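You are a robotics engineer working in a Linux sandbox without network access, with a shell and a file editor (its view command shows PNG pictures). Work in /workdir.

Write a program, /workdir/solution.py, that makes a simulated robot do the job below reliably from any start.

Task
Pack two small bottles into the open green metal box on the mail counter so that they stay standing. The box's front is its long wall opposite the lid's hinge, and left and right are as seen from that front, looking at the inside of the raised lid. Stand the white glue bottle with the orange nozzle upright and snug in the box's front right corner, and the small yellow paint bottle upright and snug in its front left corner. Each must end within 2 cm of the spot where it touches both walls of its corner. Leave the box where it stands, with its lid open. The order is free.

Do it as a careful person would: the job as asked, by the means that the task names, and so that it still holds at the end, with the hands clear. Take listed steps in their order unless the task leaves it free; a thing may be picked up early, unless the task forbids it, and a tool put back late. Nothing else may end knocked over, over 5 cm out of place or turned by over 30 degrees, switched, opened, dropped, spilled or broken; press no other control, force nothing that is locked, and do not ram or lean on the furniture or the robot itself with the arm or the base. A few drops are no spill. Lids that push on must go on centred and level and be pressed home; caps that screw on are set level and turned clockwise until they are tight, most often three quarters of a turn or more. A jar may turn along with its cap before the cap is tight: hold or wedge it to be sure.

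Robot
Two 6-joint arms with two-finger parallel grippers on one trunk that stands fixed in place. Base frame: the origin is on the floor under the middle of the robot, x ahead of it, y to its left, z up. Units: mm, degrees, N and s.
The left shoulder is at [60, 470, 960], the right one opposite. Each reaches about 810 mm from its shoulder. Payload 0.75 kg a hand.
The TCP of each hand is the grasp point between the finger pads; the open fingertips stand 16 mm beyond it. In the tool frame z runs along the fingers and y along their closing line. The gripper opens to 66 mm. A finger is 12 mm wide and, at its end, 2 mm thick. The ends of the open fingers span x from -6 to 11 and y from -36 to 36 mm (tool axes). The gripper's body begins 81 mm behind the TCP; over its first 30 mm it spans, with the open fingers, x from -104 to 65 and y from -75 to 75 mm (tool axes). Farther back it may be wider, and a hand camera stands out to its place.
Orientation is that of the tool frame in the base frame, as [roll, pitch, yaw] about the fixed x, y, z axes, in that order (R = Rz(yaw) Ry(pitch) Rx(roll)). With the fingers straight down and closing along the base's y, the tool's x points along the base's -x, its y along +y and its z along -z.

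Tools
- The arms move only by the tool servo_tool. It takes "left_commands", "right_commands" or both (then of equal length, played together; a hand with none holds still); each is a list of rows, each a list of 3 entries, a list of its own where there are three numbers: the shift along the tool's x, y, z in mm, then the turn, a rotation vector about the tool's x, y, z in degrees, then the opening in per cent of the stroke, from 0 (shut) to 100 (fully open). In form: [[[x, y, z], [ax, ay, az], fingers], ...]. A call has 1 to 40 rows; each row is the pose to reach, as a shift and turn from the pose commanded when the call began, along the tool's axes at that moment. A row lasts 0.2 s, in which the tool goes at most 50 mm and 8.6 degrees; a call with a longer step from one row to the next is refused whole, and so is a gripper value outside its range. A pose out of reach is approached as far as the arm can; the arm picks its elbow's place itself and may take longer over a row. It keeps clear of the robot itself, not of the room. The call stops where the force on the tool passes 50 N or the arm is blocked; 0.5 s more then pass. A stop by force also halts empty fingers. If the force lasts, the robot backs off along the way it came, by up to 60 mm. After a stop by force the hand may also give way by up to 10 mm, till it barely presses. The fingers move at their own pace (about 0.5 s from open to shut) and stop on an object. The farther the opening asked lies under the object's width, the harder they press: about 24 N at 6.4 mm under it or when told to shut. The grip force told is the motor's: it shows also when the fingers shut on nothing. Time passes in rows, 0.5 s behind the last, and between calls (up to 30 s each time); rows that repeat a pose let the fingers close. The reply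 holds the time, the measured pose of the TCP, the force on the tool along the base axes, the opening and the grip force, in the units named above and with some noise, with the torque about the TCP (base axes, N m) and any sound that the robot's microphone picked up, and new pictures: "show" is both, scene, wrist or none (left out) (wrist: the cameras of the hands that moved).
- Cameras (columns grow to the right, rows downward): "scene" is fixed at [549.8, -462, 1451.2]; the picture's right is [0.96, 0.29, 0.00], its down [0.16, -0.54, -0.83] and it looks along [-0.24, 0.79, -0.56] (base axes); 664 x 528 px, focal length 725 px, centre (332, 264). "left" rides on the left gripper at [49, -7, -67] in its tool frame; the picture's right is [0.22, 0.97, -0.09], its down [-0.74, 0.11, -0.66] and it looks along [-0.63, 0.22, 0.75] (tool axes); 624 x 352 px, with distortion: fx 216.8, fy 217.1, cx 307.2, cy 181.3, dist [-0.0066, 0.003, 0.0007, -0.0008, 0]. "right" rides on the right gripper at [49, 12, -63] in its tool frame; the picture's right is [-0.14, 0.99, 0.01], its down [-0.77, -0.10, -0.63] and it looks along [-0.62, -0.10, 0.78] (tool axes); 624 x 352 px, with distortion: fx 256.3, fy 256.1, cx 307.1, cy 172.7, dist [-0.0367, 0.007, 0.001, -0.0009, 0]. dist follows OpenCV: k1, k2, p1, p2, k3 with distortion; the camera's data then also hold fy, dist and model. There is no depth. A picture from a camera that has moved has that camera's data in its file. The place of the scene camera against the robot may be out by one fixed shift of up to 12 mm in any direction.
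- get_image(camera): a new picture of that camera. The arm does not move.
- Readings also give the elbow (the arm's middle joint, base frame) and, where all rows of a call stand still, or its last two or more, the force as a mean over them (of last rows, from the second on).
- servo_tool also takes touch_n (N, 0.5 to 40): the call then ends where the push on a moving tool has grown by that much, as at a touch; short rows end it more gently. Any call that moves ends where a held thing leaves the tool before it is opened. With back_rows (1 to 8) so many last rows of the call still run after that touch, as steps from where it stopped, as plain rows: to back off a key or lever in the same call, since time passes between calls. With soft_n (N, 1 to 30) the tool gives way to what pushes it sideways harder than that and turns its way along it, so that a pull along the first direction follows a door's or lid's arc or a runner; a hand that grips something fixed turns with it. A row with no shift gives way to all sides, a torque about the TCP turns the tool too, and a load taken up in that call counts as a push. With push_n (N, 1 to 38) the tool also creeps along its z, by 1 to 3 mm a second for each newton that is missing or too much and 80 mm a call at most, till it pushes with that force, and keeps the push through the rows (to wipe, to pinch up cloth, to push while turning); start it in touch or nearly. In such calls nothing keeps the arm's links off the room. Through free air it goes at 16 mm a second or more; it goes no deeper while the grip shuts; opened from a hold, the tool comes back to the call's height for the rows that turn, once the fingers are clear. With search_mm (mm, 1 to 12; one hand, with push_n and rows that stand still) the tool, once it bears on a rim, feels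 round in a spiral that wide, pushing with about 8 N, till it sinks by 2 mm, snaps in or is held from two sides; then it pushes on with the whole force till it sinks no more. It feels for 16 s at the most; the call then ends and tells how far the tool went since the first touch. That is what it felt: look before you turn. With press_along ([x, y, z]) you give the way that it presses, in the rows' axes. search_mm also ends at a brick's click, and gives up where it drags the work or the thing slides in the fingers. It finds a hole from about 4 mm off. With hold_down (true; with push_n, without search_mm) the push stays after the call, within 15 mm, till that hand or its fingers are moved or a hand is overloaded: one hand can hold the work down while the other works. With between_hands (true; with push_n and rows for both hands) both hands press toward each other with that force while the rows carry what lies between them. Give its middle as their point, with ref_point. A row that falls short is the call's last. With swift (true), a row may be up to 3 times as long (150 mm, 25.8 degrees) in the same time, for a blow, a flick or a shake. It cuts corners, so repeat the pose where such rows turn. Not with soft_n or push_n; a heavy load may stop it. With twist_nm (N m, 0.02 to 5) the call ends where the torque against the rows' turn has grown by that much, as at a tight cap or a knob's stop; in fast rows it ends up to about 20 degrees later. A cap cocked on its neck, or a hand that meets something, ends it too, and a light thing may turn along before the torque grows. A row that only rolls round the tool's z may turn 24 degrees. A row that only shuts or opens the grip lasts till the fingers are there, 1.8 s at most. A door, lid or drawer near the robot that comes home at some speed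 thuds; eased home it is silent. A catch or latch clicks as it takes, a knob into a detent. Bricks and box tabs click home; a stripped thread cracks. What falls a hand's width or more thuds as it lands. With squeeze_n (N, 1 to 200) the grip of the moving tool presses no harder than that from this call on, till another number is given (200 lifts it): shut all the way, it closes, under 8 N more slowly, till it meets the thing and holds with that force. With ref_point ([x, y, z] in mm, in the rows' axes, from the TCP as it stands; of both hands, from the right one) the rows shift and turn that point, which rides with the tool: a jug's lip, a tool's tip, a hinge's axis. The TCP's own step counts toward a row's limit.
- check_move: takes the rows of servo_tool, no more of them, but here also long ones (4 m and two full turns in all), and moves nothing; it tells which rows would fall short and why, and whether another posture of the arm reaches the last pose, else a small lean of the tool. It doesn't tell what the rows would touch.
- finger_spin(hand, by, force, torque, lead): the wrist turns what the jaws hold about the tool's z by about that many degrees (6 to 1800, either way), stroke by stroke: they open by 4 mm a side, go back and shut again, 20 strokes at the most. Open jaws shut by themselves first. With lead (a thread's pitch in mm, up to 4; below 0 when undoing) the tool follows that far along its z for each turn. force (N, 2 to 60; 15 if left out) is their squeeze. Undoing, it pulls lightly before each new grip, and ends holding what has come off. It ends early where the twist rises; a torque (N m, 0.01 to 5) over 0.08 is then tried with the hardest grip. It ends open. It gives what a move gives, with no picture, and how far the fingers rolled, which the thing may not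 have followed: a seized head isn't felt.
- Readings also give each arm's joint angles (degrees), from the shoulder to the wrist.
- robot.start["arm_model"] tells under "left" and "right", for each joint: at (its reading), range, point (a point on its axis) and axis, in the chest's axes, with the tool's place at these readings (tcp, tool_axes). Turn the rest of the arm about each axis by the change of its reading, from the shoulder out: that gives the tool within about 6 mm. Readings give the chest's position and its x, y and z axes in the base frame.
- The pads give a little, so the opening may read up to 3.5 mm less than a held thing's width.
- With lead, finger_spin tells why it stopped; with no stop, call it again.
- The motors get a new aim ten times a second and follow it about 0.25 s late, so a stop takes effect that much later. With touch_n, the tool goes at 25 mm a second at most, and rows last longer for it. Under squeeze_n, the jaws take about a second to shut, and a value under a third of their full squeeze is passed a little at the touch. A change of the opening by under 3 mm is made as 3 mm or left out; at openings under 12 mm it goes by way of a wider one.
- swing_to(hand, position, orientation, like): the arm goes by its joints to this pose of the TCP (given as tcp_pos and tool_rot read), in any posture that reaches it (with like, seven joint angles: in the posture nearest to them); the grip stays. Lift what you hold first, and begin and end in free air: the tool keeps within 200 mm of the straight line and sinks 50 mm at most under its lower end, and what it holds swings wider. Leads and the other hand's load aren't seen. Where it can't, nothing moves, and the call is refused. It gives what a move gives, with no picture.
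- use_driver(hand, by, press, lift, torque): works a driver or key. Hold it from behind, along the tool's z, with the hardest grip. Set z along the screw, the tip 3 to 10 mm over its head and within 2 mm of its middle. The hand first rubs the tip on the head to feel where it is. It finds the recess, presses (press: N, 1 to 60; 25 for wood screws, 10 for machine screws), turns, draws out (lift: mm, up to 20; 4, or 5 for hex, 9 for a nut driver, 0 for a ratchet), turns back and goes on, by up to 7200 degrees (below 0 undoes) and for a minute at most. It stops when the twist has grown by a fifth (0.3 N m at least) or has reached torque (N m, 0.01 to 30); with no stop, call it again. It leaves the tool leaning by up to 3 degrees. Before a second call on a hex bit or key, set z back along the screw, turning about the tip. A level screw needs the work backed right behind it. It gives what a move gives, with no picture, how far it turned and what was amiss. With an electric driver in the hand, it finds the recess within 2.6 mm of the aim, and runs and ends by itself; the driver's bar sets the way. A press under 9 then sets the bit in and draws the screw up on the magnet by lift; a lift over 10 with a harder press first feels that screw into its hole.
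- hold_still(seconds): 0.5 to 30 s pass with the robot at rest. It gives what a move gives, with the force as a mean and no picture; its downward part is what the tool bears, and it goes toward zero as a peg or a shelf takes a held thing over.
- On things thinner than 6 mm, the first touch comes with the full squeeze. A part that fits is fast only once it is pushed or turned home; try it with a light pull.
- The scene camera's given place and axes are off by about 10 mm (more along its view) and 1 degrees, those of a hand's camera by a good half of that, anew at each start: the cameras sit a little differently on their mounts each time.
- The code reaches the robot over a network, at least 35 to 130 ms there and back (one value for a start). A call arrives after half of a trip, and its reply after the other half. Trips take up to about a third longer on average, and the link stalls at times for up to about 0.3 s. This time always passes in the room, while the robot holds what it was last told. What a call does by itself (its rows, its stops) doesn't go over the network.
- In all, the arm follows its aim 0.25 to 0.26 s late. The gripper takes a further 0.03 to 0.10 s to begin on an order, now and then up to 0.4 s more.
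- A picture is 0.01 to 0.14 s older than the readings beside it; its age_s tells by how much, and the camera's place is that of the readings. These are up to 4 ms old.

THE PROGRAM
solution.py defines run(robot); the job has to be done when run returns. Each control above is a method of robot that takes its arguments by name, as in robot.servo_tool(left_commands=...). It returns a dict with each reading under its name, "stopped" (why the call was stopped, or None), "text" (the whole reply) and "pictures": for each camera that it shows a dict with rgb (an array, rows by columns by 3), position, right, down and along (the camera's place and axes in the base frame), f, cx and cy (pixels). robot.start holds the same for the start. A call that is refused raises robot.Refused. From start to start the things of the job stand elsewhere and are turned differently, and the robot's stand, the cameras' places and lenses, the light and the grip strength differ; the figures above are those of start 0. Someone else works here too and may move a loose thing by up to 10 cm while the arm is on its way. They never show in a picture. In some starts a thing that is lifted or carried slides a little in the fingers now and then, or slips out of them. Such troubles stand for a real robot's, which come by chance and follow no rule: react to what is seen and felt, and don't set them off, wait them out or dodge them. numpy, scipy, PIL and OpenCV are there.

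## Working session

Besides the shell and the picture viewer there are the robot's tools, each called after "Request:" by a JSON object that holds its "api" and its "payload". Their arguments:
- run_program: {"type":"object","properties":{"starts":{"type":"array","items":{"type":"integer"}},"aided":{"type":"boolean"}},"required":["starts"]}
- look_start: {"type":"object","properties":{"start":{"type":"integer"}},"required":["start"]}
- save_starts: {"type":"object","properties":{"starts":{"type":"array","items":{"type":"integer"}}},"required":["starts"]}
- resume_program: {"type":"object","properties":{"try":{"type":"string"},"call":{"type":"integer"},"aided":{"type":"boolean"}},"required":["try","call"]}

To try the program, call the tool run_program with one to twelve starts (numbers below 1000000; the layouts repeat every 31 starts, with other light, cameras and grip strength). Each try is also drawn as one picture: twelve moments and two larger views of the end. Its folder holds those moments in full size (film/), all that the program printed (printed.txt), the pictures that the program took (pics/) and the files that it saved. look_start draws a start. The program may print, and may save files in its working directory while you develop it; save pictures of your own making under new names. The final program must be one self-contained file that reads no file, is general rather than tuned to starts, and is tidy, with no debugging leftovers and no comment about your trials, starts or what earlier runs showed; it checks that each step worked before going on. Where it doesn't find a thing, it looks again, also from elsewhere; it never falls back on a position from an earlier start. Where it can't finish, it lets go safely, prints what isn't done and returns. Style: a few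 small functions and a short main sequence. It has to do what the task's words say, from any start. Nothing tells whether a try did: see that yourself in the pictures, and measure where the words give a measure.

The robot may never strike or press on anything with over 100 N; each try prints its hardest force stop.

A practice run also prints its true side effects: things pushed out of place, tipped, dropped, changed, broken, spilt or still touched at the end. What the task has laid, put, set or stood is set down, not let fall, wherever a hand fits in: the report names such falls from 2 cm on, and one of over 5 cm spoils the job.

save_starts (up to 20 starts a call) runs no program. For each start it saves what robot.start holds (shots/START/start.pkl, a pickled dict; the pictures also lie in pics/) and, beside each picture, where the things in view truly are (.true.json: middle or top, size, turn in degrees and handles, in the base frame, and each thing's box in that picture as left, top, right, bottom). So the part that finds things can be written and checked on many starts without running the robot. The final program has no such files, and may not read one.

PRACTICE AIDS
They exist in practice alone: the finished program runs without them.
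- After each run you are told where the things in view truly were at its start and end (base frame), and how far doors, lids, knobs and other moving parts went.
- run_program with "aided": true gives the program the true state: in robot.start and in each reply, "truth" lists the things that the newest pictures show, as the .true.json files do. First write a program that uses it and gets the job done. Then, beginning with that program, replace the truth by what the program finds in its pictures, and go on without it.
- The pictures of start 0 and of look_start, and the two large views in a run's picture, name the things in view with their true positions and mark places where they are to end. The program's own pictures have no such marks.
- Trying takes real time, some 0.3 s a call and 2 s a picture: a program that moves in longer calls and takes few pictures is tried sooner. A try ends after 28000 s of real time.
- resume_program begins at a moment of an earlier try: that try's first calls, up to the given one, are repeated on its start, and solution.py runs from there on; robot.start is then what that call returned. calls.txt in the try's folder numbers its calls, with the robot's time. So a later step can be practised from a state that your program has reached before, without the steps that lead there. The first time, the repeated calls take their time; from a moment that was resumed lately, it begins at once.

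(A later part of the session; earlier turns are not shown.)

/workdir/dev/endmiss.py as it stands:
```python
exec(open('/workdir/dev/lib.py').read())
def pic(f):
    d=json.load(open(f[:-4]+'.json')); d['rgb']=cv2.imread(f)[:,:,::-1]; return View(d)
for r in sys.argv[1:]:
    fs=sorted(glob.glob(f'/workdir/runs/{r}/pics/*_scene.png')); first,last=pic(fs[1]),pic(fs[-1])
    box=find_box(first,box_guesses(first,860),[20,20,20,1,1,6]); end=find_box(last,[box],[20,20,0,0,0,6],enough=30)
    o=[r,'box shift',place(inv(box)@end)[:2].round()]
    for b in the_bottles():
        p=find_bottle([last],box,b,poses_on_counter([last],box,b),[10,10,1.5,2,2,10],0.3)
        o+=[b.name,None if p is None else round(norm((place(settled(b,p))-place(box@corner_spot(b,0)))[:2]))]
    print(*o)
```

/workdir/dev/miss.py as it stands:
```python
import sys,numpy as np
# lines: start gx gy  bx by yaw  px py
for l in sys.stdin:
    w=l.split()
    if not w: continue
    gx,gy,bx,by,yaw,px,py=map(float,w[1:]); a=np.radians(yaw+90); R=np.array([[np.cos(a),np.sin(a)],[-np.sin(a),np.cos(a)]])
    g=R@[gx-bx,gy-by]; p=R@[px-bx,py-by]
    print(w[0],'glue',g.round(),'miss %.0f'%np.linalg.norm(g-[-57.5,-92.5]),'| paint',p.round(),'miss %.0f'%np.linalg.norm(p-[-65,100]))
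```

Request:
{"api": "run_program", "payload": {"starts": [272,273,274,275,276,277,278,279,280,281,282,283]}}

```text
start 272: the program ran to its end; ended at 198 s after 139 calls; force stops 0; side effects: none; picture: runs/051_start272/film.png
truly, at the start (base frame, mm): glue bottle middle [555.0, 6.0, 923.0], turned 49.0 degrees; cash box inside top [548.0, 207.0, 855.0], turned -88.0 degrees; acrylic paint bottle middle [543.0, -106.0, 902.0], turned 165.0 degrees; cash box middle [548.0, 207.0, 888.0], turned -88.0 degrees; cash box lid middle [661.0, 211.0, 1006.0], turned to 105.0 degrees (shut 0.0, open 105.0); tape roll middle [570.0, 459.0, 865.0], turned -85.0 degrees; label maker A key middle [564.0, -329.0, 880.0], slid to -0.0 (shut 0.0, open 3.0); label maker Q key middle [583.0, -321.0, 880.0], slid to -0.0 (shut 0.0, open 3.0); label maker W key middle [585.0, -338.0, 880.0], slid to -0.0 (shut 0.0, open 3.0)
truly, at the end (base frame, mm): glue bottle middle [502.0, 113.0, 926.0], turned 52.0 degrees; cash box inside top [548.0, 207.0, 855.0], turned -88.0 degrees; acrylic paint bottle middle [490.0, 299.0, 905.0], turned -164.0 degrees; outgoing parcel middle [539.0, 657.0, 898.0], turned -84.0 degrees; label maker print key middle [559.0, -483.0, 880.0], slid to -0.0 (shut 0.0, open 3.0); label maker clear key middle [557.0, -464.0, 880.0], slid to -0.0 (shut 0.0, open 3.0); label maker M key middle [557.0, -442.0, 880.0], slid to -0.0 (shut 0.0, open 3.0); label maker N key middle [555.0, -425.0, 880.0], slid to -0.0 (shut 0.0, open 3.0); label maker B key middle [553.0, -407.0, 880.0], slid to -0.0 (shut 0.0, open 3.0); label maker V key middle [551.0, -390.0, 880.0], slid to -0.0 (shut 0.0, open 3.0); label maker switch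 middle [527.0, -344.0, 885.0], slid to 0.0 (shut 0.0, open 16.0); label maker K key middle [579.0, -451.0, 880.0], slid to -0.0 (shut 0.0, open 3.0); tape roll middle [570.0, 459.0, 865.0], turned -85.0 degrees; label maker J key middle [577.0, -434.0, 880.0], slid to -0.0 (shut 0.0, open 3.0); label maker C key middle [549.0, -373.0, 880.0], slid to -0.0 (shut 0.0, open 3.0); label maker H key middle [574.0, -416.0, 880.0], slid to -0.0 (shut 0.0, open 3.0)
truly, parts that move: cash box lid turns from 0 (shut) to 105 (open) degrees: 105 at the start, 105 to 105 on the way, 105 at the end; label maker A key slides from 0 (shut) to 3 (open) mm: -0 at the start, -0 to -0 on the way, -0 at the end; label maker Q key slides from 0 (shut) to 3 (open) mm: -0 at the start, -0 to -0 on the way, -0 at the end; label maker W key slides from 0 (shut) to 3 (open) mm: -0 at the start, -0 to -0 on the way, -0 at the end; laminator switch slides from 0 (shut) to 16 (open) mm: 0 at the start, 0 to 0 on the way, 0 at the end; sealer arm turns from 0 (shut) to 16 (open) degrees: -0 at the start, -0 to -0 on the way, -0 at the end; label maker switch slides from 0 (shut) to 16 (open) mm: 0 at the start, 0 to 0 on the way, 0 at the end; label maker Z key slides from 0 (shut) to 3 (open) mm: -0 at the start, -0 to -0 on the way, -0 at the end

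start 273: the program ran to its end; ended at 207 s after 143 calls; force stops 0; side effects: none; picture: runs/051_start273/film.png
truly, at the start (base frame, mm): glue bottle middle [682.0, -114.0, 929.0], turned -112.0 degrees; cash box inside top [625.0, 105.0, 861.0], turned -83.0 degrees; acrylic paint bottle middle [667.0, -222.0, 908.0], turned 51.0 degrees; cash box middle [625.0, 105.0, 894.0], turned -83.0 degrees
truly, at the end (base frame, mm): glue bottle middle [583.0, 12.0, 932.0], turned -95.0 degrees; cash box inside top [625.0, 105.0, 861.0], turned -83.0 degrees; acrylic paint bottle middle [551.0, 191.0, 911.0], turned 81.0 degrees; outgoing parcel middle [581.0, 553.0, 904.0], turned -79.0 degrees
truly, parts that move: cash box lid turns from 0 (shut) to 105 (open) degrees: 105 at the start, 105 to 105 on the way, 105 at the end; laminator switch slides from 0 (shut) to 16 (open) mm: 0 at the start, 0 to 0 on the way, 0 at the end; sealer arm turns from 0 (shut) to 16 (open) degrees: -0 at the start, -0 to -0 on the way, -0 at the end; label maker A key slides from 0 (shut) to 3 (open) mm: -0 at the start, -0 to -0 on the way, -0 at the end; label maker Q key slides from 0 (shut) to 3 (open) mm: -0 at the start, -0 to -0 on the way, -0 at the end; label maker W key slides from 0 (shut) to 3 (open) mm: -0 at the start, -0 to -0 on the way, -0 at the end; postage print key slides from 0 (shut) to 3 (open) mm: -0 at the start, -0 to -0 on the way, -0 at the end; postage zero key slides from 0 (shut) to 3 (open) mm: -0 at the start, -0 to -0 on the way, -0 at the end

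start 274: the program ran to its end; ended at 200 s after 137 calls; force stops 0; side effects: none; picture: runs/051_start274/film.png
truly, at the start (base frame, mm): 
truly, at the end (base frame, mm): glue bottle middle [526.0, 95.0, 924.0], turned -59.0 degrees; cash box inside top [579.0, 176.0, 854.0], turned -91.0 degrees; acrylic paint bottle middle [524.0, 269.0, 903.0], turned 106.0 degrees; label maker clear key middle [578.0, -507.0, 879.0], slid to -0.0 (shut 0.0, open 3.0); label maker V key middle [585.0, -432.0, 879.0], slid to -0.0 (shut 0.0, open 3.0); label maker switch middle [570.0, -383.0, 883.0], slid to 0.0 (shut 0.0, open 16.0); label maker C key middle [587.0, -415.0, 879.0], slid to -0.0 (shut 0.0, open 3.0); label maker X key middle [588.0, -397.0, 879.0], slid to -0.0 (shut 0.0, open 3.0)
truly, parts that move: label maker switch slides from 0 (shut) to 16 (open) mm: 0 at the start, 0 to 0 on the way, 0 at the end; label maker A key slides from 0 (shut) to 3 (open) mm: -0 at the start, -0 to -0 on the way, -0 at the end; label maker X key slides from 0 (shut) to 3 (open) mm: -0 at the start, -0 to -0 on the way, -0 at the end; label maker S key slides from 0 (shut) to 3 (open) mm: -0 at the start, -0 to -0 on the way, -0 at the end; label maker C key slides from 0 (shut) to 3 (open) mm: -0 at the start, -0 to -0 on the way, -0 at the end; label maker Q key slides from 0 (shut) to 3 (open) mm: -0 at the start, -0 to -0 on the way, -0 at the end; label maker V key slides from 0 (shut) to 3 (open) mm: -0 at the start, -0 to -0 on the way, -0 at the end; label maker clear key slides from 0 (shut) to 3 (open) mm: -0 at the start, -0 to -0 on the way, -0 at the end

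start 275: the program ran to its end; ended at 202 s after 138 calls; force stops 0; side effects: none; picture: runs/051_start275/film.png
truly, at the start (base frame, mm): glue bottle middle [584.0, 14.0, 926.0], turned 99.0 degrees; cash box inside top [596.0, 214.0, 859.0], turned -93.0 degrees; acrylic paint bottle middle [570.0, -77.0, 905.0], turned -13.0 degrees; cash box middle [596.0, 214.0, 891.0], turned -93.0 degrees; cash box lid middle [709.0, 208.0, 1010.0], turned to 105.0 degrees (shut 0.0, open 105.0); tape roll middle [604.0, 427.0, 868.0], turned -103.0 degrees; label maker switch middle [528.0, -347.0, 889.0], slid to 0.0 (shut 0.0, open 16.0); label maker Z key middle [546.0, -343.0, 884.0], slid to -0.0 (shut 0.0, open 3.0); label maker A key middle [566.0, -337.0, 884.0], slid to -0.0 (shut 0.0, open 3.0); label maker X key middle [546.0, -361.0, 884.0], slid to -0.0 (shut 0.0, open 3.0); label maker Q key middle [586.0, -331.0, 884.0], slid to -0.0 (shut 0.0, open 3.0); label maker S key middle [566.0, -355.0, 884.0], slid to -0.0 (shut 0.0, open 3.0); label maker W key middle [586.0, -348.0, 884.0], slid to -0.0 (shut 0.0, open 3.0); label maker D key middle [566.0, -372.0, 884.0], slid to -0.0 (shut 0.0, open 3.0)
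truly, at the end (base frame, mm): glue bottle middle [539.0, 127.0, 929.0], turned 102.0 degrees; acrylic paint bottle middle [546.0, 312.0, 908.0], turned 22.0 degrees; label maker switch middle [528.0, -347.0, 889.0], slid to 0.0 (shut 0.0, open 16.0); label maker C key middle [546.0, -378.0, 884.0], slid to -0.0 (shut 0.0, open 3.0); label maker X key middle [546.0, -361.0, 884.0], slid to -0.0 (shut 0.0, open 3.0); label maker Z key middle [546.0, -343.0, 884.0], slid to -0.0 (shut 0.0, open 3.0); label maker D key middle [566.0, -372.0, 884.0], slid to -0.0 (shut 0.0, open 3.0); label maker S key middle [566.0, -355.0, 884.0], slid to -0.0 (shut 0.0, open 3.0); label maker A key middle [566.0, -337.0, 884.0], slid to -0.0 (shut 0.0, open 3.0); tape roll middle [604.0, 427.0, 868.0], turned -103.0 degrees; label maker middle [589.0, -410.0, 878.0], turned -90.0 degrees; outgoing parcel middle [628.0, 663.0, 901.0], turned -89.0 degrees
truly, parts that move: cash box lid turns from 0 (shut) to 105 (open) degrees: 105 at the start, 105 to 105 on the way, 105 at the end; label maker switch slides from 0 (shut) to 16 (open) mm: 0 at the start, 0 to 0 on the way, 0 at the end; label maker Z key slides from 0 (shut) to 3 (open) mm: -0 at the start, -0 to -0 on the way, -0 at the end; label maker A key slides from 0 (shut) to 3 (open) mm: -0 at the start, -0 to -0 on the way, -0 at the end; label maker X key slides from 0 (shut) to 3 (open) mm: -0 at the start, -0 to -0 on the way, -0 at the end; label maker Q key slides from 0 (shut) to 3 (open) mm: -0 at the start, -0 to -0 on the way, -0 at the end; label maker S key slides from 0 (shut) to 3 (open) mm: -0 at the start, -0 to -0 on the way, -0 at the end; label maker W key slides from 0 (shut) to 3 (open) mm: -0 at the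 start, -0 to -0 on the way, -0 at the end

start 276: the program ran to its end; ended at 222 s after 146 calls; force stops 0; side effects: none; picture: runs/051_start276/film.png
truly, at the start (base frame, mm): glue bottle middle [632.0, -118.0, 924.0], turned 174.0 degrees; cash box inside top [622.0, 93.0, 857.0], turned -96.0 degrees; acrylic paint bottle middle [605.0, -212.0, 903.0], turned 159.0 degrees; label maker switch middle [577.0, -438.0, 886.0], slid to 0.0 (shut 0.0, open 16.0); cash box middle [622.0, 93.0, 889.0], turned -96.0 degrees; label maker Z key middle [595.0, -442.0, 881.0], slid to -0.0 (shut 0.0, open 3.0); label maker X key middle [588.0, -458.0, 881.0], slid to -0.0 (shut 0.0, open 3.0); sticker pack middle [691.0, -250.0, 855.0], turned -114.0 degrees; label maker C key middle [581.0, -474.0, 881.0], slid to -0.0 (shut 0.0, open 3.0); label maker A key middle [616.0, -444.0, 881.0], slid to -0.0 (shut 0.0, open 3.0); label maker S key middle [609.0, -460.0, 881.0], slid to -0.0 (shut 0.0, open 3.0); label maker V key middle [574.0, -490.0, 881.0], slid to -0.0 (shut 0.0, open 3.0); label maker D key middle [602.0, -476.0, 881.0], slid to -0.0 (shut 0.0, open 3.0); note card pack middle [670.0, -372.0, 855.0], turned -96.0 degrees; label maker B key middle [567.0, -506.0, 881.0], slid to -0.0 (shut 0.0, open 3.0); label maker Q key middle [636.0, -447.0, 881.0], slid to -0.0 (shut 0.0, open 3.0)
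truly, at the end (base frame, mm): glue bottle middle [564.0, 14.0, 927.0], turned -173.0 degrees; cash box inside top [622.0, 93.0, 857.0], turned -96.0 degrees; acrylic paint bottle middle [575.0, 195.0, 906.0], turned -165.0 degrees; label maker print key middle [534.0, -574.0, 881.0], slid to -0.0 (shut 0.0, open 3.0); label maker clear key middle [541.0, -557.0, 881.0], slid to -0.0 (shut 0.0, open 3.0); label maker M key middle [553.0, -538.0, 881.0], slid to -0.0 (shut 0.0, open 3.0); label maker N key middle [560.0, -522.0, 881.0], slid to -0.0 (shut 0.0, open 3.0); label maker L key middle [559.0, -572.0, 881.0], slid to -0.0 (shut 0.0, open 3.0); label maker K key middle [567.0, -556.0, 881.0], slid to -0.0 (shut 0.0, open 3.0); label maker B key middle [567.0, -506.0, 881.0], slid to -0.0 (shut 0.0, open 3.0); label maker J key middle [574.0, -540.0, 881.0], slid to -0.0 (shut 0.0, open 3.0); label maker V key middle [574.0, -490.0, 881.0], slid to -0.0 (shut 0.0, open 3.0); label maker P key middle [573.0, -591.0, 881.0], slid to -0.0 (shut 0.0, open 3.0); label maker H key middle [581.0, -524.0, 881.0], slid to -0.0 (shut 0.0, open 3.0); label maker O key middle [580.0, -575.0, 881.0], slid to -0.0 (shut 0.0, open 3.0); label maker C key middle [581.0, -474.0, 881.0], slid to -0.0 (shut 0.0, open 3.0)
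truly, parts that move: label maker switch slides from 0 (shut) to 16 (open) mm: 0 at the start, 0 to 0 on the way, 0 at the end; label maker Z key slides from 0 (shut) to 3 (open) mm: -0 at the start, -0 to -0 on the way, -0 at the end; label maker X key slides from 0 (shut) to 3 (open) mm: -0 at the start, -0 to -0 on the way, -0 at the end; label maker C key slides from 0 (shut) to 3 (open) mm: -0 at the start, -0 to -0 on the way, -0 at the end; label maker A key slides from 0 (shut) to 3 (open) mm: -0 at the start, -0 to -0 on the way, -0 at the end; label maker S key slides from 0 (shut) to 3 (open) mm: -0 at the start, -0 to -0 on the way, -0 at the end; label maker V key slides from 0 (shut) to 3 (open) mm: -0 at the start, -0 to -0 on the way, -0 at the end; label maker D key slides from 0 (shut) to 3 (open) mm: -0 at the start, -0 to -0 on the way, -0 at the end

start 277: the program ran to its end; ended at 282 s after 189 calls; force stops 0; side effects: none; picture: runs/051_start277/film.png
truly, at the start (base frame, mm): glue bottle middle [595.0, -41.0, 927.0], turned 74.0 degrees; cash box inside top [594.0, 189.0, 860.0], turned -93.0 degrees; acrylic paint bottle middle [569.0, -130.0, 906.0], turned -63.0 degrees; cash box middle [594.0, 189.0, 892.0], turned -93.0 degrees; cash box lid middle [707.0, 182.0, 1011.0], turned to 105.0 degrees (shut 0.0, open 105.0); label maker switch middle [548.0, -348.0, 889.0], slid to 0.0 (shut 0.0, open 16.0); label maker Z key middle [567.0, -347.0, 884.0], slid to -0.0 (shut 0.0, open 3.0); label maker X key middle [564.0, -364.0, 884.0], slid to -0.0 (shut 0.0, open 3.0); label maker A key middle [587.0, -344.0, 884.0], slid to -0.0 (shut 0.0, open 3.0)
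truly, at the end (base frame, mm): glue bottle middle [538.0, 102.0, 930.0], turned 85.0 degrees; cash box inside top [594.0, 189.0, 860.0], turned -93.0 degrees; acrylic paint bottle middle [541.0, 286.0, 909.0], turned -32.0 degrees; label maker print key middle [543.0, -491.0, 884.0], slid to -0.0 (shut 0.0, open 3.0); label maker clear key middle [546.0, -472.0, 884.0], slid to -0.0 (shut 0.0, open 3.0); label maker M key middle [552.0, -451.0, 884.0], slid to -0.0 (shut 0.0, open 3.0); label maker L key middle [568.0, -482.0, 884.0], slid to -0.0 (shut 0.0, open 3.0); label maker N key middle [554.0, -433.0, 884.0], slid to -0.0 (shut 0.0, open 3.0); label maker K key middle [570.0, -465.0, 884.0], slid to -0.0 (shut 0.0, open 3.0); label maker B key middle [557.0, -416.0, 884.0], slid to -0.0 (shut 0.0, open 3.0); label maker J key middle [573.0, -448.0, 884.0], slid to -0.0 (shut 0.0, open 3.0); label maker P key middle [586.0, -496.0, 884.0], slid to -0.0 (shut 0.0, open 3.0); label maker V key middle [559.0, -399.0, 884.0], slid to -0.0 (shut 0.0, open 3.0); label maker O key middle [588.0, -479.0, 884.0], slid to -0.0 (shut 0.0, open 3.0); label maker H key middle [575.0, -430.0, 884.0], slid to -0.0 (shut 0.0, open 3.0); label maker I key middle [591.0, -462.0, 884.0], slid to -0.0 (shut 0.0, open 3.0)
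truly, parts that move: cash box lid turns from 0 (shut) to 105 (open) degrees: 105 at the start, 105 to 105 on the way, 105 at the end; label maker switch slides from 0 (shut) to 16 (open) mm: 0 at the start, 0 to 0 on the way, 0 at the end; label maker Z key slides from 0 (shut) to 3 (open) mm: -0 at the start, -0 to -0 on the way, -0 at the end; label maker X key slides from 0 (shut) to 3 (open) mm: -0 at the start, -0 to -0 on the way, -0 at the end; label maker A key slides from 0 (shut) to 3 (open) mm: -0 at the start, -0 to -0 on the way, -0 at the end; label maker print key slides from 0 (shut) to 3 (open) mm: -0 at the start, -0 to -0 on the way, -0 at the end; label maker clear key slides from 0 (shut) to 3 (open) mm: -0 at the start, -0 to -0 on the way, -0 at the end; label maker L key slides from 0 (shut) to 3 (open) mm: -0 at the start, -0 to -0 on the way, -0 at the end

start 278: the program ran to its end; ended at 208 s after 141 calls; force stops 0; side effects: none; picture: runs/051_start278/film.png
truly, at the start (base frame, mm): glue bottle middle [573.0, -89.0, 927.0], turned 132.0 degrees; cash box inside top [581.0, 137.0, 860.0], turned -96.0 degrees; acrylic paint bottle middle [537.0, -154.0, 906.0], turned -51.0 degrees; cash box middle [581.0, 137.0, 892.0], turned -96.0 degrees; sticker pack middle [648.0, -220.0, 858.0], turned -115.0 degrees; note card pack middle [629.0, -336.0, 858.0], turned -100.0 degrees; label maker T key middle [558.0, -464.0, 884.0], slid to -0.0 (shut 0.0, open 3.0); cash box lid middle [694.0, 125.0, 1010.0], turned to 105.0 degrees (shut 0.0, open 105.0); label maker middle [558.0, -474.0, 879.0], turned -112.0 degrees
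truly, at the end (base frame, mm): glue bottle middle [518.0, 57.0, 930.0], turned 143.0 degrees; cash box inside top [581.0, 137.0, 860.0], turned -96.0 degrees; acrylic paint bottle middle [536.0, 238.0, 909.0], turned -18.0 degrees; label maker C key middle [530.0, -428.0, 884.0], slid to -0.0 (shut 0.0, open 3.0); label maker switch middle [524.0, -393.0, 889.0], slid to 0.0 (shut 0.0, open 16.0); label maker X key middle [536.0, -412.0, 884.0], slid to -0.0 (shut 0.0, open 3.0); label maker Z key middle [543.0, -396.0, 884.0], slid to -0.0 (shut 0.0, open 3.0); label maker middle [558.0, -474.0, 879.0], turned -112.0 degrees; label maker A key middle [563.0, -398.0, 884.0], slid to -0.0 (shut 0.0, open 3.0); outgoing parcel middle [637.0, 583.0, 947.0], turned -2.0 degrees; invoice middle [546.0, -734.0, 857.0], its own corners [[423.0, -862.0, 857.0], [638.0, -885.0, 857.0], [668.0, -607.0, 857.0], [453.0, -584.0, 857.0]], 100% lying open
truly, parts that move: label maker T key slides from 0 (shut) to 3 (open) mm: -0 at the start, -0 to -0 on the way, -0 at the end; cash box lid turns from 0 (shut) to 105 (open) degrees: 105 at the start, 105 to 105 on the way, 105 at the end; laminator switch slides from 0 (shut) to 16 (open) mm: 0 at the start, 0 to 0 on the way, 0 at the end; sealer arm turns from 0 (shut) to 16 (open) degrees: -0 at the start, -0 to -0 on the way, -0 at the end; label maker print key slides from 0 (shut) to 3 (open) mm: -0 at the start, -0 to -0 on the way, -0 at the end; label maker clear key slides from 0 (shut) to 3 (open) mm: -0 at the start, -0 to -0 on the way, -0 at the end; label maker M key slides from 0 (shut) to 3 (open) mm: -0 at the start, -0 to -0 on the way, -0 at the end; label maker L key slides from 0 (shut) to 3 (open) mm: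 -0 at the start, -0 to -0 on the way, -0 at the end

start 279: the program ran to its end; ended at 232 s after 155 calls; force stops 0; side effects: none; picture: runs/051_start279/film.png
truly, at the start (base frame, mm): glue bottle middle [570.0, 73.0, 926.0], turned 0.0 degrees; cash box inside top [515.0, 300.0, 859.0], turned -83.0 degrees; acrylic paint bottle middle [503.0, -16.0, 905.0], turned -46.0 degrees; cash box middle [515.0, 300.0, 891.0], turned -83.0 degrees; cash box lid middle [628.0, 314.0, 1009.0], turned to 105.0 degrees (shut 0.0, open 105.0); tape roll middle [534.0, 548.0, 868.0], turned -39.0 degrees; sticker pack middle [656.0, -16.0, 857.0], turned -63.0 degrees; note card pack middle [671.0, -146.0, 857.0], turned -80.0 degrees
truly, at the end (base frame, mm): glue bottle middle [479.0, 206.0, 929.0], turned -145.0 degrees; acrylic paint bottle middle [448.0, 387.0, 908.0], turned -22.0 degrees; outgoing parcel middle [470.0, 748.0, 901.0], turned -79.0 degrees; tape roll middle [534.0, 548.0, 868.0], turned -39.0 degrees; cash box middle [516.0, 302.0, 891.0], turned -83.0 degrees; label maker print key middle [580.0, -397.0, 883.0], slid to -0.0 (shut 0.0, open 3.0); label maker clear key middle [578.0, -378.0, 883.0], slid to -0.0 (shut 0.0, open 3.0); label maker M key middle [578.0, -356.0, 883.0], slid to -0.0 (shut 0.0, open 3.0); cash box lid middle [629.0, 315.0, 1009.0], turned to 105.0 degrees (shut 0.0, open 105.0)
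truly, parts that move: cash box lid turns from 0 (shut) to 105 (open) degrees: 105 at the start, 105 to 105 on the way, 105 at the end; laminator switch slides from 0 (shut) to 16 (open) mm: 0 at the start, 0 to 0 on the way, 0 at the end; label maker switch slides from 0 (shut) to 16 (open) mm: 0 at the start, 0 to 0 on the way, 0 at the end; label maker Z key slides from 0 (shut) to 3 (open) mm: -0 at the start, -0 to -0 on the way, -0 at the end; label maker A key slides from 0 (shut) to 3 (open) mm: -0 at the start, -0 to -0 on the way, -0 at the end; label maker S key slides from 0 (shut) to 3 (open) mm: -0 at the start, -0 to -0 on the way, -0 at the end; label maker D key slides from 0 (shut) to 3 (open) mm: -0 at the start, -0 to -0 on the way, -0 at the end; label maker F key slides from 0 (shut) to 3 (open) mm: -0 at the start, -0 to -0 on the way, -0 at the end
Setback with the glue bottle: the fingers do not sit well on the glue bottle
Setback with the glue bottle: the glue bottle has left the fingers

start 280: the program ran to its end; ended at 187 s after 133 calls; force stops 0; side effects: none; picture: runs/051_start280/film.png
truly, at the start (base frame, mm): glue bottle middle [573.0, 30.0, 935.0], turned 18.0 degrees; cash box inside top [547.0, 221.0, 867.0], turned -91.0 degrees; acrylic paint bottle middle [528.0, -107.0, 914.0], turned 20.0 degrees; cash box middle [547.0, 221.0, 900.0], turned -91.0 degrees; cash box lid middle [661.0, 219.0, 1018.0], turned to 105.0 degrees (shut 0.0, open 105.0); tape roll middle [553.0, 432.0, 877.0], turned -108.0 degrees; sticker pack middle [646.0, -115.0, 866.0], turned -97.0 degrees; label maker A key middle [563.0, -337.0, 892.0], slid to -0.0 (shut 0.0, open 3.0); label maker Q key middle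 [583.0, -331.0, 892.0], slid to -0.0 (shut 0.0, open 3.0)
truly, at the end (base frame, mm): glue bottle middle [496.0, 131.0, 938.0], turned 20.0 degrees; cash box inside top [547.0, 221.0, 867.0], turned -91.0 degrees; acrylic paint bottle middle [491.0, 315.0, 917.0], turned 65.0 degrees; label maker M key middle [541.0, -447.0, 892.0], slid to -0.0 (shut 0.0, open 3.0); label maker N key middle [541.0, -430.0, 892.0], slid to -0.0 (shut 0.0, open 3.0); label maker L key middle [560.0, -477.0, 892.0], slid to -0.0 (shut 0.0, open 3.0); label maker B key middle [541.0, -412.0, 892.0], slid to -0.0 (shut 0.0, open 3.0); label maker K key middle [560.0, -459.0, 892.0], slid to -0.0 (shut 0.0, open 3.0); outgoing parcel middle [564.0, 670.0, 910.0], turned -87.0 degrees; label maker J key middle [561.0, -442.0, 892.0], slid to -0.0 (shut 0.0, open 3.0); label maker V key middle [542.0, -395.0, 892.0], slid to -0.0 (shut 0.0, open 3.0); tape roll middle [553.0, 432.0, 877.0], turned -108.0 degrees; label maker P key middle [580.0, -489.0, 892.0], slid to -0.0 (shut 0.0, open 3.0); label maker H key middle [561.0, -424.0, 892.0], slid to -0.0 (shut 0.0, open 3.0); label maker switch middle [524.0, -346.0, 897.0], slid to 0.0 (shut 0.0, open 16.0); label maker O key middle [580.0, -471.0, 892.0], slid to -0.0 (shut 0.0, open 3.0)
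truly, parts that move: cash box lid turns from 0 (shut) to 105 (open) degrees: 105 at the start, 105 to 105 on the way, 105 at the end; label maker A key slides from 0 (shut) to 3 (open) mm: -0 at the start, -0 to -0 on the way, -0 at the end; label maker Q key slides from 0 (shut) to 3 (open) mm: -0 at the start, -0 to -0 on the way, -0 at the end; label maker print key slides from 0 (shut) to 3 (open) mm: -0 at the start, -0 to -0 on the way, -0 at the end; label maker clear key slides from 0 (shut) to 3 (open) mm: -0 at the start, -0 to -0 on the way, -0 at the end; label maker W key slides from 0 (shut) to 3 (open) mm: -0 at the start, -0 to -0 on the way, -0 at the end; sealer arm turns from 0 (shut) to 16 (open) degrees: -0 at the start, -0 to -0 on the way, -0 at the end; laminator switch slides from 0 (shut) to 16 (open) mm: 0 at the start, 0 to 0 on the way, 0 at the end

start 281: the program ran to its end; ended at 217 s after 153 calls; force stops 0; side effects: none; picture: runs/051_start281/film.png
truly, at the start (base frame, mm): glue bottle middle [575.0, -7.0, 920.0], turned -14.0 degrees; cash box inside top [540.0, 233.0, 853.0], turned -90.0 degrees; acrylic paint bottle middle [541.0, -87.0, 899.0], turned -126.0 degrees; cash box middle [540.0, 233.0, 885.0], turned -90.0 degrees; cash box lid middle [654.0, 234.0, 1004.0], turned to 105.0 degrees (shut 0.0, open 105.0); invoice middle [604.0, -637.0, 851.0], its own corners [[497.0, -777.0, 851.0], [713.0, -775.0, 851.0], [711.0, -496.0, 850.0], [495.0, -498.0, 851.0]], 100% lying open; label maker N key middle [541.0, -414.0, 878.0], slid to -0.0 (shut 0.0, open 3.0); tape roll middle [560.0, 468.0, 862.0], turned -127.0 degrees; label maker C key middle [535.0, -362.0, 878.0], slid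 to -0.0 (shut 0.0, open 3.0); label maker X key middle [533.0, -344.0, 878.0], slid to -0.0 (shut 0.0, open 3.0); label maker middle [581.0, -388.0, 872.0], turned -83.0 degrees
truly, at the end (base frame, mm): glue bottle middle [491.0, 144.0, 923.0], turned -5.0 degrees; acrylic paint bottle middle [482.0, 326.0, 902.0], turned -85.0 degrees; label maker print key middle [545.0, -472.0, 878.0], slid to -0.0 (shut 0.0, open 3.0); label maker clear key middle [543.0, -453.0, 878.0], slid to -0.0 (shut 0.0, open 3.0); label maker M key middle [543.0, -431.0, 878.0], slid to -0.0 (shut 0.0, open 3.0); outgoing parcel middle [546.0, 683.0, 895.0], turned -86.0 degrees; label maker N key middle [541.0, -414.0, 878.0], slid to -0.0 (shut 0.0, open 3.0); label maker B key middle [539.0, -396.0, 878.0], slid to -0.0 (shut 0.0, open 3.0); label maker L key middle [567.0, -457.0, 878.0], slid to -0.0 (shut 0.0, open 3.0); label maker K key middle [565.0, -440.0, 878.0], slid to -0.0 (shut 0.0, open 3.0); label maker V key middle [537.0, -379.0, 878.0], slid to -0.0 (shut 0.0, open 3.0); tape roll middle [560.0, 468.0, 862.0], turned -127.0 degrees; label maker switch middle [513.0, -333.0, 882.0], slid to 0.0 (shut 0.0, open 16.0); label maker J key middle [562.0, -423.0, 878.0], slid to -0.0 (shut 0.0, open 3.0); label maker C key middle [535.0, -362.0, 878.0], slid to -0.0 (shut 0.0, open 3.0); label maker H key middle [560.0, -405.0, 878.0], slid to -0.0 (shut 0.0, open 3.0)
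truly, parts that move: cash box lid turns from 0 (shut) to 105 (open) degrees: 105 at the start, 105 to 105 on the way, 105 at the end; label maker N key slides from 0 (shut) to 3 (open) mm: -0 at the start, -0 to -0 on the way, -0 at the end; label maker C key slides from 0 (shut) to 3 (open) mm: -0 at the start, -0 to -0 on the way, -0 at the end; label maker X key slides from 0 (shut) to 3 (open) mm: -0 at the start, -0 to -0 on the way, -0 at the end; label maker print key slides from 0 (shut) to 3 (open) mm: -0 at the start, -0 to -0 on the way, -0 at the end; label maker clear key slides from 0 (shut) to 3 (open) mm: -0 at the start, -0 to -0 on the way, -0 at the end; label maker M key slides from 0 (shut) to 3 (open) mm: -0 at the start, -0 to -0 on the way, -0 at the end; label maker B key slides from 0 (shut) to 3 (open) mm: -0 at the start, -0 to -0 on the way, -0 at the end

start 282: the program ran to its end; ended at 210 s after 146 calls; force stops 0; side effects: none; picture: runs/051_start282/film.png
truly, at the start (base frame, mm): glue bottle middle [579.0, -96.0, 931.0], turned -90.0 degrees; cash box inside top [602.0, 134.0, 864.0], turned -97.0 degrees; acrylic paint bottle middle [533.0, -177.0, 910.0], turned 171.0 degrees; cash box middle [602.0, 134.0, 896.0], turned -97.0 degrees; label maker Z key middle [550.0, -404.0, 888.0], slid to -0.0 (shut 0.0, open 3.0); label maker A key middle [571.0, -404.0, 888.0], slid to -0.0 (shut 0.0, open 3.0); sticker pack middle [666.0, -217.0, 863.0], turned -93.0 degrees; label maker Q key middle [592.0, -405.0, 888.0], slid to -0.0 (shut 0.0, open 3.0); label maker W key middle [587.0, -422.0, 888.0], slid to -0.0 (shut 0.0, open 3.0); note card pack middle [649.0, -332.0, 863.0], turned -90.0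 degrees; cash box lid middle [715.0, 121.0, 1015.0], turned to 105.0 degrees (shut 0.0, open 105.0); label maker N key middle [523.0, -487.0, 888.0], slid to -0.0 (shut 0.0, open 3.0); label maker M key middle [518.0, -504.0, 888.0], slid to -0.0 (shut 0.0, open 3.0); label maker J key middle [539.0, -504.0, 888.0], slid to -0.0 (shut 0.0, open 3.0); label maker middle [570.0, -481.0, 883.0], turned -108.0 degrees
truly, at the end (base frame, mm): glue bottle middle [537.0, 58.0, 934.0], turned -88.0 degrees; cash box inside top [602.0, 134.0, 864.0], turned -97.0 degrees; acrylic paint bottle middle [557.0, 233.0, 913.0], turned -166.0 degrees; label maker R key middle [576.0, -455.0, 888.0], slid to -0.0 (shut 0.0, open 3.0); label maker S key middle [566.0, -421.0, 888.0], slid to -0.0 (shut 0.0, open 3.0); label maker middle [570.0, -481.0, 883.0], turned -108.0 degrees; label maker E key middle [581.0, -438.0, 888.0], slid to -0.0 (shut 0.0, open 3.0); label maker A key middle [571.0, -404.0, 888.0], slid to -0.0 (shut 0.0, open 3.0); label maker W key middle [587.0, -422.0, 888.0], slid to -0.0 (shut 0.0, open 3.0); label maker Q key middle [592.0, -405.0, 888.0], slid to -0.0 (shut 0.0, open 3.0)
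truly, parts that move: label maker Z key slides from 0 (shut) to 3 (open) mm: -0 at the start, -0 to -0 on the way, -0 at the end; label maker A key slides from 0 (shut) to 3 (open) mm: -0 at the start, -0 to -0 on the way, -0 at the end; label maker Q key slides from 0 (shut) to 3 (open) mm: -0 at the start, -0 to -0 on the way, -0 at the end; label maker W key slides from 0 (shut) to 3 (open) mm: -0 at the start, -0 to -0 on the way, -0 at the end; cash box lid turns from 0 (shut) to 105 (open) degrees: 105 at the start, 105 to 105 on the way, 105 at the end; label maker N key slides from 0 (shut) to 3 (open) mm: -0 at the start, -0 to -0 on the way, -0 at the end; label maker M key slides from 0 (shut) to 3 (open) mm: -0 at the start, -0 to -0 on the way, -0 at the end; label maker J key slides from 0 (shut) to 3 (open) mm: -0 at the start, -0 to -0 on the way, -0 at the end

start 283: the program ran to its end; ended at 218 s after 145 calls; force stops 0; side effects: none; picture: runs/051_start283/film.png
truly, at the start (base frame, mm): glue bottle middle [611.0, -147.0, 937.0], turned -46.0 degrees; cash box inside top [586.0, 86.0, 869.0], turned -90.0 degrees; acrylic paint bottle middle [586.0, -249.0, 916.0], turned -164.0 degrees; cash box middle [586.0, 86.0, 902.0], turned -90.0 degrees; cash box lid middle [699.0, 86.0, 1020.0], turned to 105.0 degrees (shut 0.0, open 105.0)
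truly, at the end (base frame, mm): glue bottle middle [535.0, 1.0, 940.0], turned -29.0 degrees; cash box inside top [586.0, 86.0, 869.0], turned -90.0 degrees; acrylic paint bottle middle [530.0, 181.0, 919.0], turned -124.0 degrees; label maker switch middle [578.0, -483.0, 899.0], slid to 0.0 (shut 0.0, open 16.0); label maker Z key middle [595.0, -475.0, 894.0], slid to -0.0 (shut 0.0, open 3.0); label maker X key middle [598.0, -493.0, 894.0], slid to -0.0 (shut 0.0, open 3.0); label maker C key middle [602.0, -510.0, 894.0], slid to -0.0 (shut 0.0, open 3.0); label maker V key middle [605.0, -527.0, 894.0], slid to -0.0 (shut 0.0, open 3.0); label maker B key middle [609.0, -544.0, 894.0], slid to -0.0 (shut 0.0, open 3.0); label maker N key middle [612.0, -561.0, 894.0], slid to -0.0 (shut 0.0, open 3.0); label maker M key middle [616.0, -578.0, 894.0], slid to -0.0 (shut 0.0, open 3.0); label maker clear key middle [617.0, -601.0, 894.0], slid to -0.0 (shut 0.0, open 3.0); label maker A key middle [613.0, -466.0, 894.0], slid to -0.0 (shut 0.0, open 3.0); label maker S key middle [617.0, -483.0, 894.0], slid to -0.0 (shut 0.0, open 3.0); label maker D key middle [620.0, -500.0, 894.0], slid to -0.0 (shut 0.0, open 3.0); label maker F key middle [624.0, -517.0, 894.0], slid to -0.0 (shut 0.0, open 3.0)
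truly, parts that move: cash box lid turns from 0 (shut) to 105 (open) degrees: 105 at the start, 105 to 105 on the way, 105 at the end; label maker A key slides from 0 (shut) to 3 (open) mm: -0 at the start, -0 to -0 on the way, -0 at the end; label maker Q key slides from 0 (shut) to 3 (open) mm: -0 at the start, -0 to -0 on the way, -0 at the end; label maker switch slides from 0 (shut) to 16 (open) mm: 0 at the start, 0 to 0 on the way, 0 at the end; label maker Z key slides from 0 (shut) to 3 (open) mm: -0 at the start, -0 to -0 on the way, -0 at the end; label maker W key slides from 0 (shut) to 3 (open) mm: -0 at the start, -0 to -0 on the way, -0 at the end; label maker S key slides from 0 (shut) to 3 (open) mm: -0 at the start, -0 to -0 on the way, -0 at the end; label maker clear key slides from 0 (shut) to 3 (open) mm: -0 at the start, -0 to -0 on the way, -0 at the end
```

```bash
cd /workdir; python3 dev/miss.py <<'E'
272 502 113 548 207 -88 490 299
273 583 12 625 105 -83 551 191
274 526 95 579 176 -91 524 269
275 539 127 596 214 -93 546 312
276 564 14 622 93 -96 575 195
277 538 102 594 189 -93 541 286
278 518 57 581 137 -96 536 238
279 479 206 516 302 -83 448 387
280 496 131 547 221 -91 491 315
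281 491 144 540 233 -90 482 326
282 537 58 602 134 -97 557 233
283 535 1 586 86 -90 530 181
E
OMP_NUM_THREADS=1 python3 dev/endmiss.py 051_start274 051_start275 051_start281; cmp solution.py runs/051_start283/solution.py && echo "final = tested"
python3 - <<'E'
import cv2,glob,numpy as np
def t(f,s):
    im=cv2.resize(cv2.imread(f),(250,199),interpolation=cv2.INTER_AREA); cv2.putText(im,s,(4,16),0,0.55,(0,0,255),2); return im
ims=[t(sorted(glob.glob(d+'/film/*.png'))[-1],d[-3:]) for d in sorted(glob.glob('runs/051_*'))]
fs=sorted(glob.glob('runs/051_start279/pics/*_scene.png'))[-13:-1]
ims+=[t(f,'279 '+f[-13:-10]) for f in fs]
cv2.imwrite('dev/v.png',np.vstack([np.hstack(ims[i:i+6]) for i in range(0,24,6)]))
E
```

```text
272 glue [-49. -92.] miss 8 | paint [-55.  94.] miss 12
273 glue [-53. -87.] miss 7 | paint [-63.  94.] miss 6
274 glue [-52. -82.] miss 12 | paint [-57.  92.] miss 12
275 glue [-52. -90.] miss 6 | paint [-55.  95.] miss 11
276 glue [-49. -85.] miss 11 | paint [-57.  97.] miss 8
277 glue [-51. -90.] miss 7 | paint [-58.  94.] miss 9
278 glue [-54. -86.] miss 7 | paint [-55.  96.] miss 11
279 glue [-48. -91.] miss 9 | paint [-57.  93.] miss 11
280 glue [-49. -91.] miss 8 | paint [-58.  93.] miss 10
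281 glue [-49. -89.] miss 9 | paint [-58.  93.] miss 10
282 glue [-55. -83.] miss 9 | paint [-57.  93.] miss 11
283 glue [-51. -85.] miss 10 | paint [-56.  95.] miss 10
051_start274 box shift [-0.  0.] paint bottle 11 glue bottle 4
051_start275 box shift [0. 0.] paint bottle 12 glue bottle 9
051_start281 box shift [0. 0.] paint bottle 9 glue bottle 13
final = tested
```

View /workdir/dev/v.png

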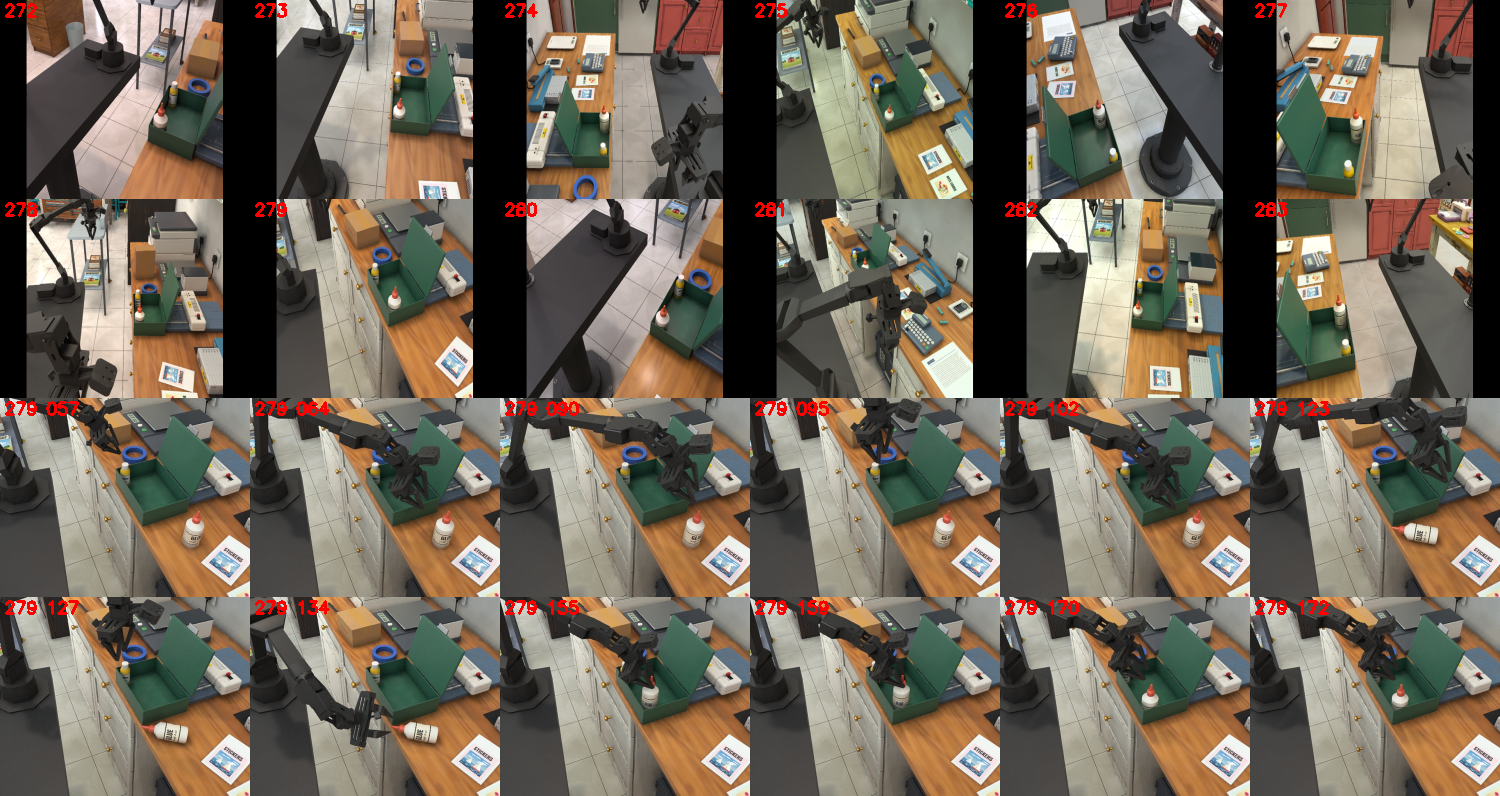

